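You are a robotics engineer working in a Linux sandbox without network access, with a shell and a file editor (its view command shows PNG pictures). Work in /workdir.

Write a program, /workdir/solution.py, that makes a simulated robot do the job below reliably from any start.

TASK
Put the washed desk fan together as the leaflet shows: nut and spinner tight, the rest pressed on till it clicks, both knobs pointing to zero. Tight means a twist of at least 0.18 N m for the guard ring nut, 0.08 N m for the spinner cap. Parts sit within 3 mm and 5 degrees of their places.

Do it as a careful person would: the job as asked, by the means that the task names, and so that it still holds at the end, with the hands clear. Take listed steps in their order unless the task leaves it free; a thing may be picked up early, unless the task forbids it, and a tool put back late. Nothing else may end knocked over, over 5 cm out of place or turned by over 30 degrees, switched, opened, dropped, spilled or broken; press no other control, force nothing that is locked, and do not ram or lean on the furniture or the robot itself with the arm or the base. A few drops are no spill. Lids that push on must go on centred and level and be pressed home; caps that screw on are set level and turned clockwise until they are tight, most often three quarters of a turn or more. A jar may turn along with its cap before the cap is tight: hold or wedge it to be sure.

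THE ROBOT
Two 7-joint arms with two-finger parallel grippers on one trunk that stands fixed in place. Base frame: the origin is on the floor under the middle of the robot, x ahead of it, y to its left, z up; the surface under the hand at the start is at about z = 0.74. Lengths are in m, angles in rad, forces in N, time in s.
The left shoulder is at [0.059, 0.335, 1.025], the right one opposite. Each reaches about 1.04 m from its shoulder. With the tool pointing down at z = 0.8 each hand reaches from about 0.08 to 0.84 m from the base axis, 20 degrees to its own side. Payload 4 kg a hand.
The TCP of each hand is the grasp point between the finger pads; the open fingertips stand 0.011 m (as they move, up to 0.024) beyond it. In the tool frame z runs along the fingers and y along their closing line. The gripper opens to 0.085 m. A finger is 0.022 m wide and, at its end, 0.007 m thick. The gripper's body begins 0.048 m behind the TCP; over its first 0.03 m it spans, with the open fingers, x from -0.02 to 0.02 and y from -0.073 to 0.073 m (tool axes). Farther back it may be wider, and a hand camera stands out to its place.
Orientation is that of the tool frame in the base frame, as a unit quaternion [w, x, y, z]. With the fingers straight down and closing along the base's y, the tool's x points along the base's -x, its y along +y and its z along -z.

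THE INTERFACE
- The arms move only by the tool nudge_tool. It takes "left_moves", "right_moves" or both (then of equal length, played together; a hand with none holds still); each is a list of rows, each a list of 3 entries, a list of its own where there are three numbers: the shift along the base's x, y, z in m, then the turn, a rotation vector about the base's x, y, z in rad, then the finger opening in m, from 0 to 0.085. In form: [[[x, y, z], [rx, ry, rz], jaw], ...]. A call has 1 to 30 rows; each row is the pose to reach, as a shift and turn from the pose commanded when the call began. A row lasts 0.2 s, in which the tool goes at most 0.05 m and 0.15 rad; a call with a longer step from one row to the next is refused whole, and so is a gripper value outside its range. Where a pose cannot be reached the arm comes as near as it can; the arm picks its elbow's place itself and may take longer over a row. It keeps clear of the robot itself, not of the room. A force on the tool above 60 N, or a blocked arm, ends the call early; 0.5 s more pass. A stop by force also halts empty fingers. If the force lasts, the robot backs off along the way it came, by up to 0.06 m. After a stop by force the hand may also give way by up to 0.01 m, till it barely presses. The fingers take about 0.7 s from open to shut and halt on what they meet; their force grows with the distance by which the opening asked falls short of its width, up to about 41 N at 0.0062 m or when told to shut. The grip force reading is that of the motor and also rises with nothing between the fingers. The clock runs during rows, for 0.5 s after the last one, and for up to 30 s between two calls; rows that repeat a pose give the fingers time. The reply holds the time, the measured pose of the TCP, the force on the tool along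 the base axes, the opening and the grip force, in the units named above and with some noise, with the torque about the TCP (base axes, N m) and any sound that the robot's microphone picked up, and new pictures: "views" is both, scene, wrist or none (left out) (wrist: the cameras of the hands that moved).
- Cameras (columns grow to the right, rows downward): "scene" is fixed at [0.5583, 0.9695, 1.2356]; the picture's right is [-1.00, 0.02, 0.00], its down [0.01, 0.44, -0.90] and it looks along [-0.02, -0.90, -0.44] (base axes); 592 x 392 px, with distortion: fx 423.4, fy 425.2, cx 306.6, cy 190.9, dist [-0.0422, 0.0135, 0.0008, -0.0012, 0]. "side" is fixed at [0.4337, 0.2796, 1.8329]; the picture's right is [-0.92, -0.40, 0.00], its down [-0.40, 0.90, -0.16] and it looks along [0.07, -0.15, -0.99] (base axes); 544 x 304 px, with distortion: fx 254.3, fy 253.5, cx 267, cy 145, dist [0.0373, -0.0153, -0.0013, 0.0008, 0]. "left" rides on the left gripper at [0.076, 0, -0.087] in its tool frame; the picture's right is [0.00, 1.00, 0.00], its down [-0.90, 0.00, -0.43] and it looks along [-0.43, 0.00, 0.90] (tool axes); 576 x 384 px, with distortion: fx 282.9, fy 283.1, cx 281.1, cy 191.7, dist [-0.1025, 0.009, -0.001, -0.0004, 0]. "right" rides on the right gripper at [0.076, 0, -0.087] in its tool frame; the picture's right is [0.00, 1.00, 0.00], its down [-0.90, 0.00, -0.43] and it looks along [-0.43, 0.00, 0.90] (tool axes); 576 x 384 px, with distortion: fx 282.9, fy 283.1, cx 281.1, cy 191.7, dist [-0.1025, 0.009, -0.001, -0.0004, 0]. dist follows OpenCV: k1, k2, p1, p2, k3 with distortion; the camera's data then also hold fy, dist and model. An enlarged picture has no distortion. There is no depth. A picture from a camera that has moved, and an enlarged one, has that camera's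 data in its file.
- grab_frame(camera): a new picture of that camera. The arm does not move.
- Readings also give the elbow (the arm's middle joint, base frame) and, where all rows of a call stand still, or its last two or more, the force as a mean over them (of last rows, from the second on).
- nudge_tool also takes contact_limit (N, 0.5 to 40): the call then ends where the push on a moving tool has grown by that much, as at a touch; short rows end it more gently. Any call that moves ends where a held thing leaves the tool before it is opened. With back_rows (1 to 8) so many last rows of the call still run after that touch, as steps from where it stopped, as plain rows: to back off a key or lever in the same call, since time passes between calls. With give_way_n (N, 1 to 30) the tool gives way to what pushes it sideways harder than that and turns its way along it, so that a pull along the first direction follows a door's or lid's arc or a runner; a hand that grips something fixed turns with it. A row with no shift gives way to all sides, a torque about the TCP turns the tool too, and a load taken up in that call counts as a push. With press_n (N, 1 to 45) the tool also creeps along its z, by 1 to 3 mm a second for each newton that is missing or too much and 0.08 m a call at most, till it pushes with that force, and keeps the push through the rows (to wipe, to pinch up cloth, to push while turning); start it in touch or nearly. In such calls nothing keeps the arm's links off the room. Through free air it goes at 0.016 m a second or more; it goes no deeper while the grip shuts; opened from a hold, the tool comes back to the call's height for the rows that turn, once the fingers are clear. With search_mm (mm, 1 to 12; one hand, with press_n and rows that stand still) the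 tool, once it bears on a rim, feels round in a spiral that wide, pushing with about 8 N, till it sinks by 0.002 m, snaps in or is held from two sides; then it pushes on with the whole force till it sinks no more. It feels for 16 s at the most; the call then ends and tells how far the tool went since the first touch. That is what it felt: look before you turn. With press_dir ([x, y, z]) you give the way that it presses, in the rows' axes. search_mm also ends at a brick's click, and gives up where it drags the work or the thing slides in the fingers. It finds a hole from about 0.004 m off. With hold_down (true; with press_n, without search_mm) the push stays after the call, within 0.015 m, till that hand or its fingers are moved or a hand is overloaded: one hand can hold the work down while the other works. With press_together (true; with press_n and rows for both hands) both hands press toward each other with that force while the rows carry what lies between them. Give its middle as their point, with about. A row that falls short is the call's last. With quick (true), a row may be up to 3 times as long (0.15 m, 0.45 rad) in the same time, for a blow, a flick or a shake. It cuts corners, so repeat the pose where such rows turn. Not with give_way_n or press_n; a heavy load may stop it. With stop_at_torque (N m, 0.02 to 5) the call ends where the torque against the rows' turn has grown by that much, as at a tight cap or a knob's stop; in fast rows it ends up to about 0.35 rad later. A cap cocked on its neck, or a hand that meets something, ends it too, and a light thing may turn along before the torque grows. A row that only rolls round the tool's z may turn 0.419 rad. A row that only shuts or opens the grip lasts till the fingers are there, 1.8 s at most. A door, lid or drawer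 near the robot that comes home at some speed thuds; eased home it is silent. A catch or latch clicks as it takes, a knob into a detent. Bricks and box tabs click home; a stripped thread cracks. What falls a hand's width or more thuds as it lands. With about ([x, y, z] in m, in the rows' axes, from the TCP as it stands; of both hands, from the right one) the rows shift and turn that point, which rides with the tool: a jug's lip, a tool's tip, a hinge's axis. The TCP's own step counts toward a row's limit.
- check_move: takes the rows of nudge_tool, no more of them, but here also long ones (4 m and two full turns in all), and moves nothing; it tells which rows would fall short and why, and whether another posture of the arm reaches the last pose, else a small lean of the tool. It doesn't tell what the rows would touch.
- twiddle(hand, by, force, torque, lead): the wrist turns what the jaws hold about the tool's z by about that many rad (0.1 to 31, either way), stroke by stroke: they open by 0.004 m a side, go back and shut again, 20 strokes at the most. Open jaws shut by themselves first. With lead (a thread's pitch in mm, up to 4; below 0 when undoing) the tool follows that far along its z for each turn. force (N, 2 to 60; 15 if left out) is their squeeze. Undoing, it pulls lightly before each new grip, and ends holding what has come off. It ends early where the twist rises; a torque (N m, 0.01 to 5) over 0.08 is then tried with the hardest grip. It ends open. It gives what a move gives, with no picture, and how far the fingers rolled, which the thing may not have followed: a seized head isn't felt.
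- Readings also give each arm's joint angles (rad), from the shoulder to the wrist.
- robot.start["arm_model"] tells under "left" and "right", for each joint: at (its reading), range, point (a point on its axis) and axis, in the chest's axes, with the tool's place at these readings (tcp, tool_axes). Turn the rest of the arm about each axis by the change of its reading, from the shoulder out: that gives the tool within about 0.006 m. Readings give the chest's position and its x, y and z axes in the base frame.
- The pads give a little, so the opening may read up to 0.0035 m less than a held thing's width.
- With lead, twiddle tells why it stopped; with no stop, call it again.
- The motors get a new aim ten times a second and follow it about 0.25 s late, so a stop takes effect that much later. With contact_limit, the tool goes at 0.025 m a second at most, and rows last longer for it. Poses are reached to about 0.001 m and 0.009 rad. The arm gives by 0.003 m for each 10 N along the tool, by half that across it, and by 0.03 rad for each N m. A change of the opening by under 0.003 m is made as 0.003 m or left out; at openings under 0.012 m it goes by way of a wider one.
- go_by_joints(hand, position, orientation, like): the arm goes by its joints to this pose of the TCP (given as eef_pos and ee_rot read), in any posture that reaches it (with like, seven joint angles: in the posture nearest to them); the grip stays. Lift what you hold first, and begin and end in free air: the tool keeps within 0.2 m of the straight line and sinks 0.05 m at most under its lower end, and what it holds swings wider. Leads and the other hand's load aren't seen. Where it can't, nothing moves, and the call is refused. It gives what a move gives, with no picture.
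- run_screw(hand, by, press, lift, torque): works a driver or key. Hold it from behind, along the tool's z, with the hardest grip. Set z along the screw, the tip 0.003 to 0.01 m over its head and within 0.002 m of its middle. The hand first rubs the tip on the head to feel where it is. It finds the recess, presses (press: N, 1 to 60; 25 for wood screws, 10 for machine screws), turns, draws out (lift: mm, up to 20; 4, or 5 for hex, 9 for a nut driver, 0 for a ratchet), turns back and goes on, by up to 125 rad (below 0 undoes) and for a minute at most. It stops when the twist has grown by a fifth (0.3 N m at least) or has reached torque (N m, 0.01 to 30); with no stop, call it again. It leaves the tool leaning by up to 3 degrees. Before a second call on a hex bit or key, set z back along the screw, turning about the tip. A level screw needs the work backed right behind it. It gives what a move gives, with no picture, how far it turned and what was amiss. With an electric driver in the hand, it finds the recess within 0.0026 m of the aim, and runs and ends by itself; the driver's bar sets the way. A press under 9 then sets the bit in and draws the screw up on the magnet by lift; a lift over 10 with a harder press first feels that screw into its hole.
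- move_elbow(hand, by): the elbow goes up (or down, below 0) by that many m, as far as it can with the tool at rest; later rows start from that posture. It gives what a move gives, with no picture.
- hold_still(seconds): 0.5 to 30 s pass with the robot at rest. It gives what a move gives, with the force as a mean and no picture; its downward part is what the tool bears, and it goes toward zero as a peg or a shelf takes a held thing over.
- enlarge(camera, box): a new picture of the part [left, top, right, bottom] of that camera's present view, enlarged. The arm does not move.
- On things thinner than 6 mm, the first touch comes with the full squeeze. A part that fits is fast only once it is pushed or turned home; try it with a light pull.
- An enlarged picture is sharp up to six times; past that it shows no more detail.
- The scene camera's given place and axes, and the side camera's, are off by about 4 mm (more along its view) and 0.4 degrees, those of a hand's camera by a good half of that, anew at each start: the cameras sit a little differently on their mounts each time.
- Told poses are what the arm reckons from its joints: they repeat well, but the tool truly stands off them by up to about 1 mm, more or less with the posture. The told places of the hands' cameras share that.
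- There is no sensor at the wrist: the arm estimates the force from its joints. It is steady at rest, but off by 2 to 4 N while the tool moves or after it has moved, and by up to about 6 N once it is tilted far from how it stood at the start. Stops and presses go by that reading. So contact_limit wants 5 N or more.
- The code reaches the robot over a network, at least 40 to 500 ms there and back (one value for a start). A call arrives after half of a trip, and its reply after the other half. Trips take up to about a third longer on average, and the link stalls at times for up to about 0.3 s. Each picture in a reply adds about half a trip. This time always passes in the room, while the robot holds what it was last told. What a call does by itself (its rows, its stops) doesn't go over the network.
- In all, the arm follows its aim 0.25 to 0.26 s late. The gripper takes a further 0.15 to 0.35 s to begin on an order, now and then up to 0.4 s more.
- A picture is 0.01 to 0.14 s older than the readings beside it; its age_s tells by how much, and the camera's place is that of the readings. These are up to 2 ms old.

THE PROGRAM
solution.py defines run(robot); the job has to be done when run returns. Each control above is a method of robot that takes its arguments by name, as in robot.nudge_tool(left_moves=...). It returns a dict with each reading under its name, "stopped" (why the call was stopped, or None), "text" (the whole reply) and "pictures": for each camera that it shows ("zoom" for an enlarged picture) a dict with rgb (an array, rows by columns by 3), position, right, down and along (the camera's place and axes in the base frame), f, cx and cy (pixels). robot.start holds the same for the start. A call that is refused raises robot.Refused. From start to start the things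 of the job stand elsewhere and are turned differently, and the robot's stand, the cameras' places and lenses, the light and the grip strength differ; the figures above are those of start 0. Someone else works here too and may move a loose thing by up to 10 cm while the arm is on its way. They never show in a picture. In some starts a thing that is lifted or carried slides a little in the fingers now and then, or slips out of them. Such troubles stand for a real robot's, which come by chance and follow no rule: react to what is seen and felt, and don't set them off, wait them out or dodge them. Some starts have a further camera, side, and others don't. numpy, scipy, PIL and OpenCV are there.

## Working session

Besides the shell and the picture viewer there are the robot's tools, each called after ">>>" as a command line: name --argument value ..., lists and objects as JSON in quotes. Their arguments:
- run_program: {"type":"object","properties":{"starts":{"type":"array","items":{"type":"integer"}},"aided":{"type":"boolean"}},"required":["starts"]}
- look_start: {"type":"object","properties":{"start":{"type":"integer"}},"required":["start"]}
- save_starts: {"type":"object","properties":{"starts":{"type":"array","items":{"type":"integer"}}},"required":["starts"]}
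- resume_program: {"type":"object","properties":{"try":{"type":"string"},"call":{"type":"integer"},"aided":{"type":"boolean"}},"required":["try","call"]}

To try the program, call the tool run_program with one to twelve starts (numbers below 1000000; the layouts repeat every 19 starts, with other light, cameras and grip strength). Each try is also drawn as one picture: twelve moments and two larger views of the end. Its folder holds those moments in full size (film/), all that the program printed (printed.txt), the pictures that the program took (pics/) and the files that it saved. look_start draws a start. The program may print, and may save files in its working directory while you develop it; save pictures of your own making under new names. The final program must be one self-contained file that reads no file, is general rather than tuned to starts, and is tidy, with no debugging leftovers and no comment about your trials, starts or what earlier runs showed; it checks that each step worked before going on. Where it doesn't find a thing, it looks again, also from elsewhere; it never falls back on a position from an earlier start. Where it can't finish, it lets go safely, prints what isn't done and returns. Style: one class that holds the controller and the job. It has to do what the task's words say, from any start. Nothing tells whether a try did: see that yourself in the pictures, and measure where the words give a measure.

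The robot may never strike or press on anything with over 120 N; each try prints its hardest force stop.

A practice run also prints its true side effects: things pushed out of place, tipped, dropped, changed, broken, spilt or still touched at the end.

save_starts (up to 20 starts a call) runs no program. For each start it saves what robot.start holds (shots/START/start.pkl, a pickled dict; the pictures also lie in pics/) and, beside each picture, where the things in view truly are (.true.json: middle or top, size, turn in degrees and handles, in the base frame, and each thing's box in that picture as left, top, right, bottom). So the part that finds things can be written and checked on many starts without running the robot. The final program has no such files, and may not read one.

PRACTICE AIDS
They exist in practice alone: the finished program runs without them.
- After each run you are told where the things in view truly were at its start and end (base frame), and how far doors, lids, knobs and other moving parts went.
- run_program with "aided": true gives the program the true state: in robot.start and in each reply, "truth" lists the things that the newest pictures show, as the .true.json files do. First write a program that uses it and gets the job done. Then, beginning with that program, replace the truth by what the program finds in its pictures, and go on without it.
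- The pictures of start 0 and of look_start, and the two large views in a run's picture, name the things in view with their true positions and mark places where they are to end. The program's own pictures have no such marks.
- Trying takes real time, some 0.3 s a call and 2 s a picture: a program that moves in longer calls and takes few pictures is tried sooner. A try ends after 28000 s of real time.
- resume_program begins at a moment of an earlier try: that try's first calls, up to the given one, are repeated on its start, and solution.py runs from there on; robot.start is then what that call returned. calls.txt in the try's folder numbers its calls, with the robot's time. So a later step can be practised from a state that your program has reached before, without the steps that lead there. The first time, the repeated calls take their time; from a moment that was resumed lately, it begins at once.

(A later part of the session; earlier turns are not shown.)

View /workdir/runs/047_start120/film.png

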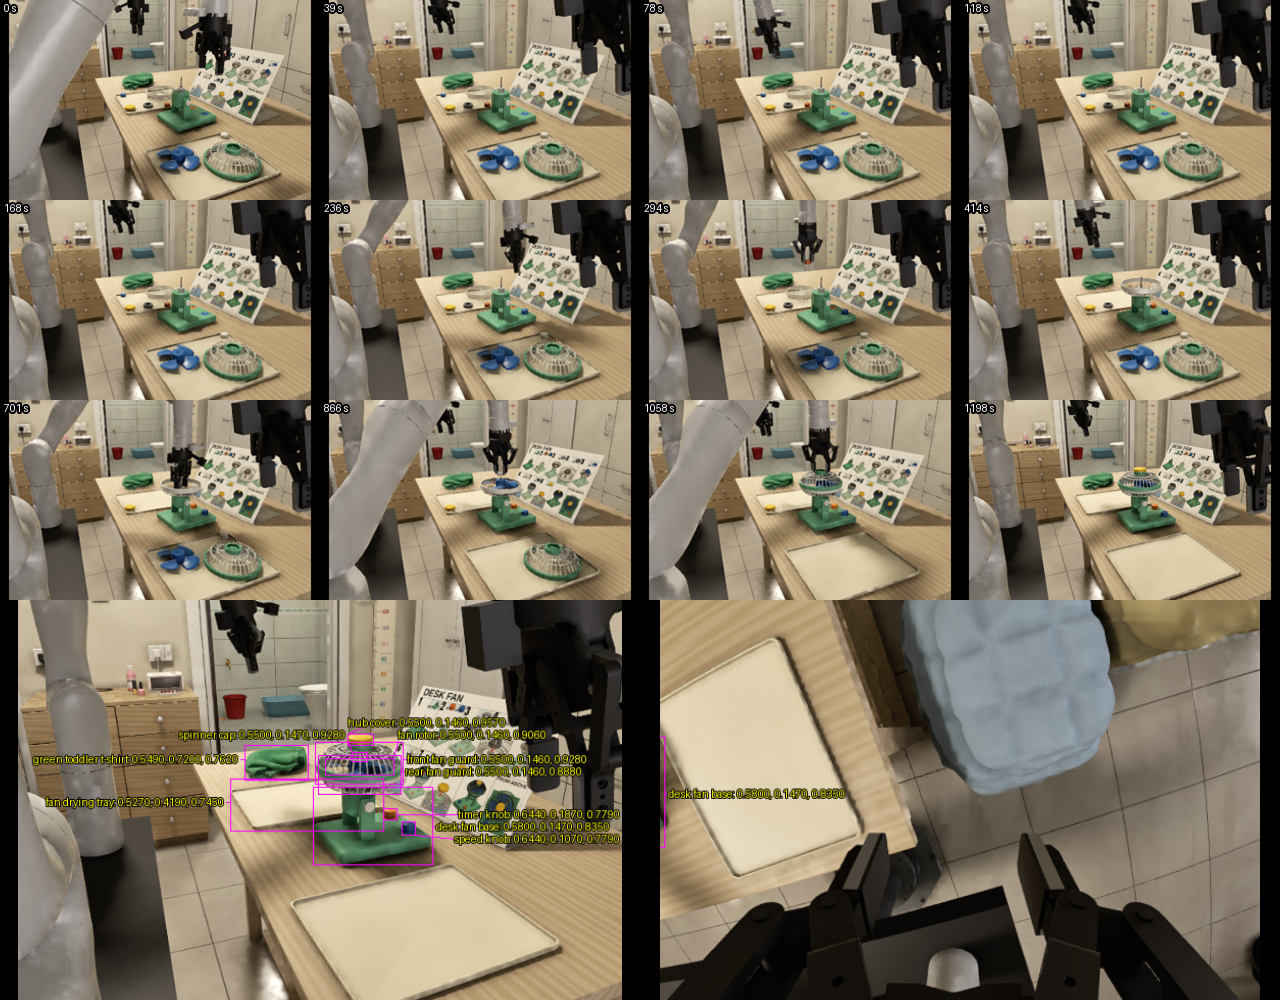

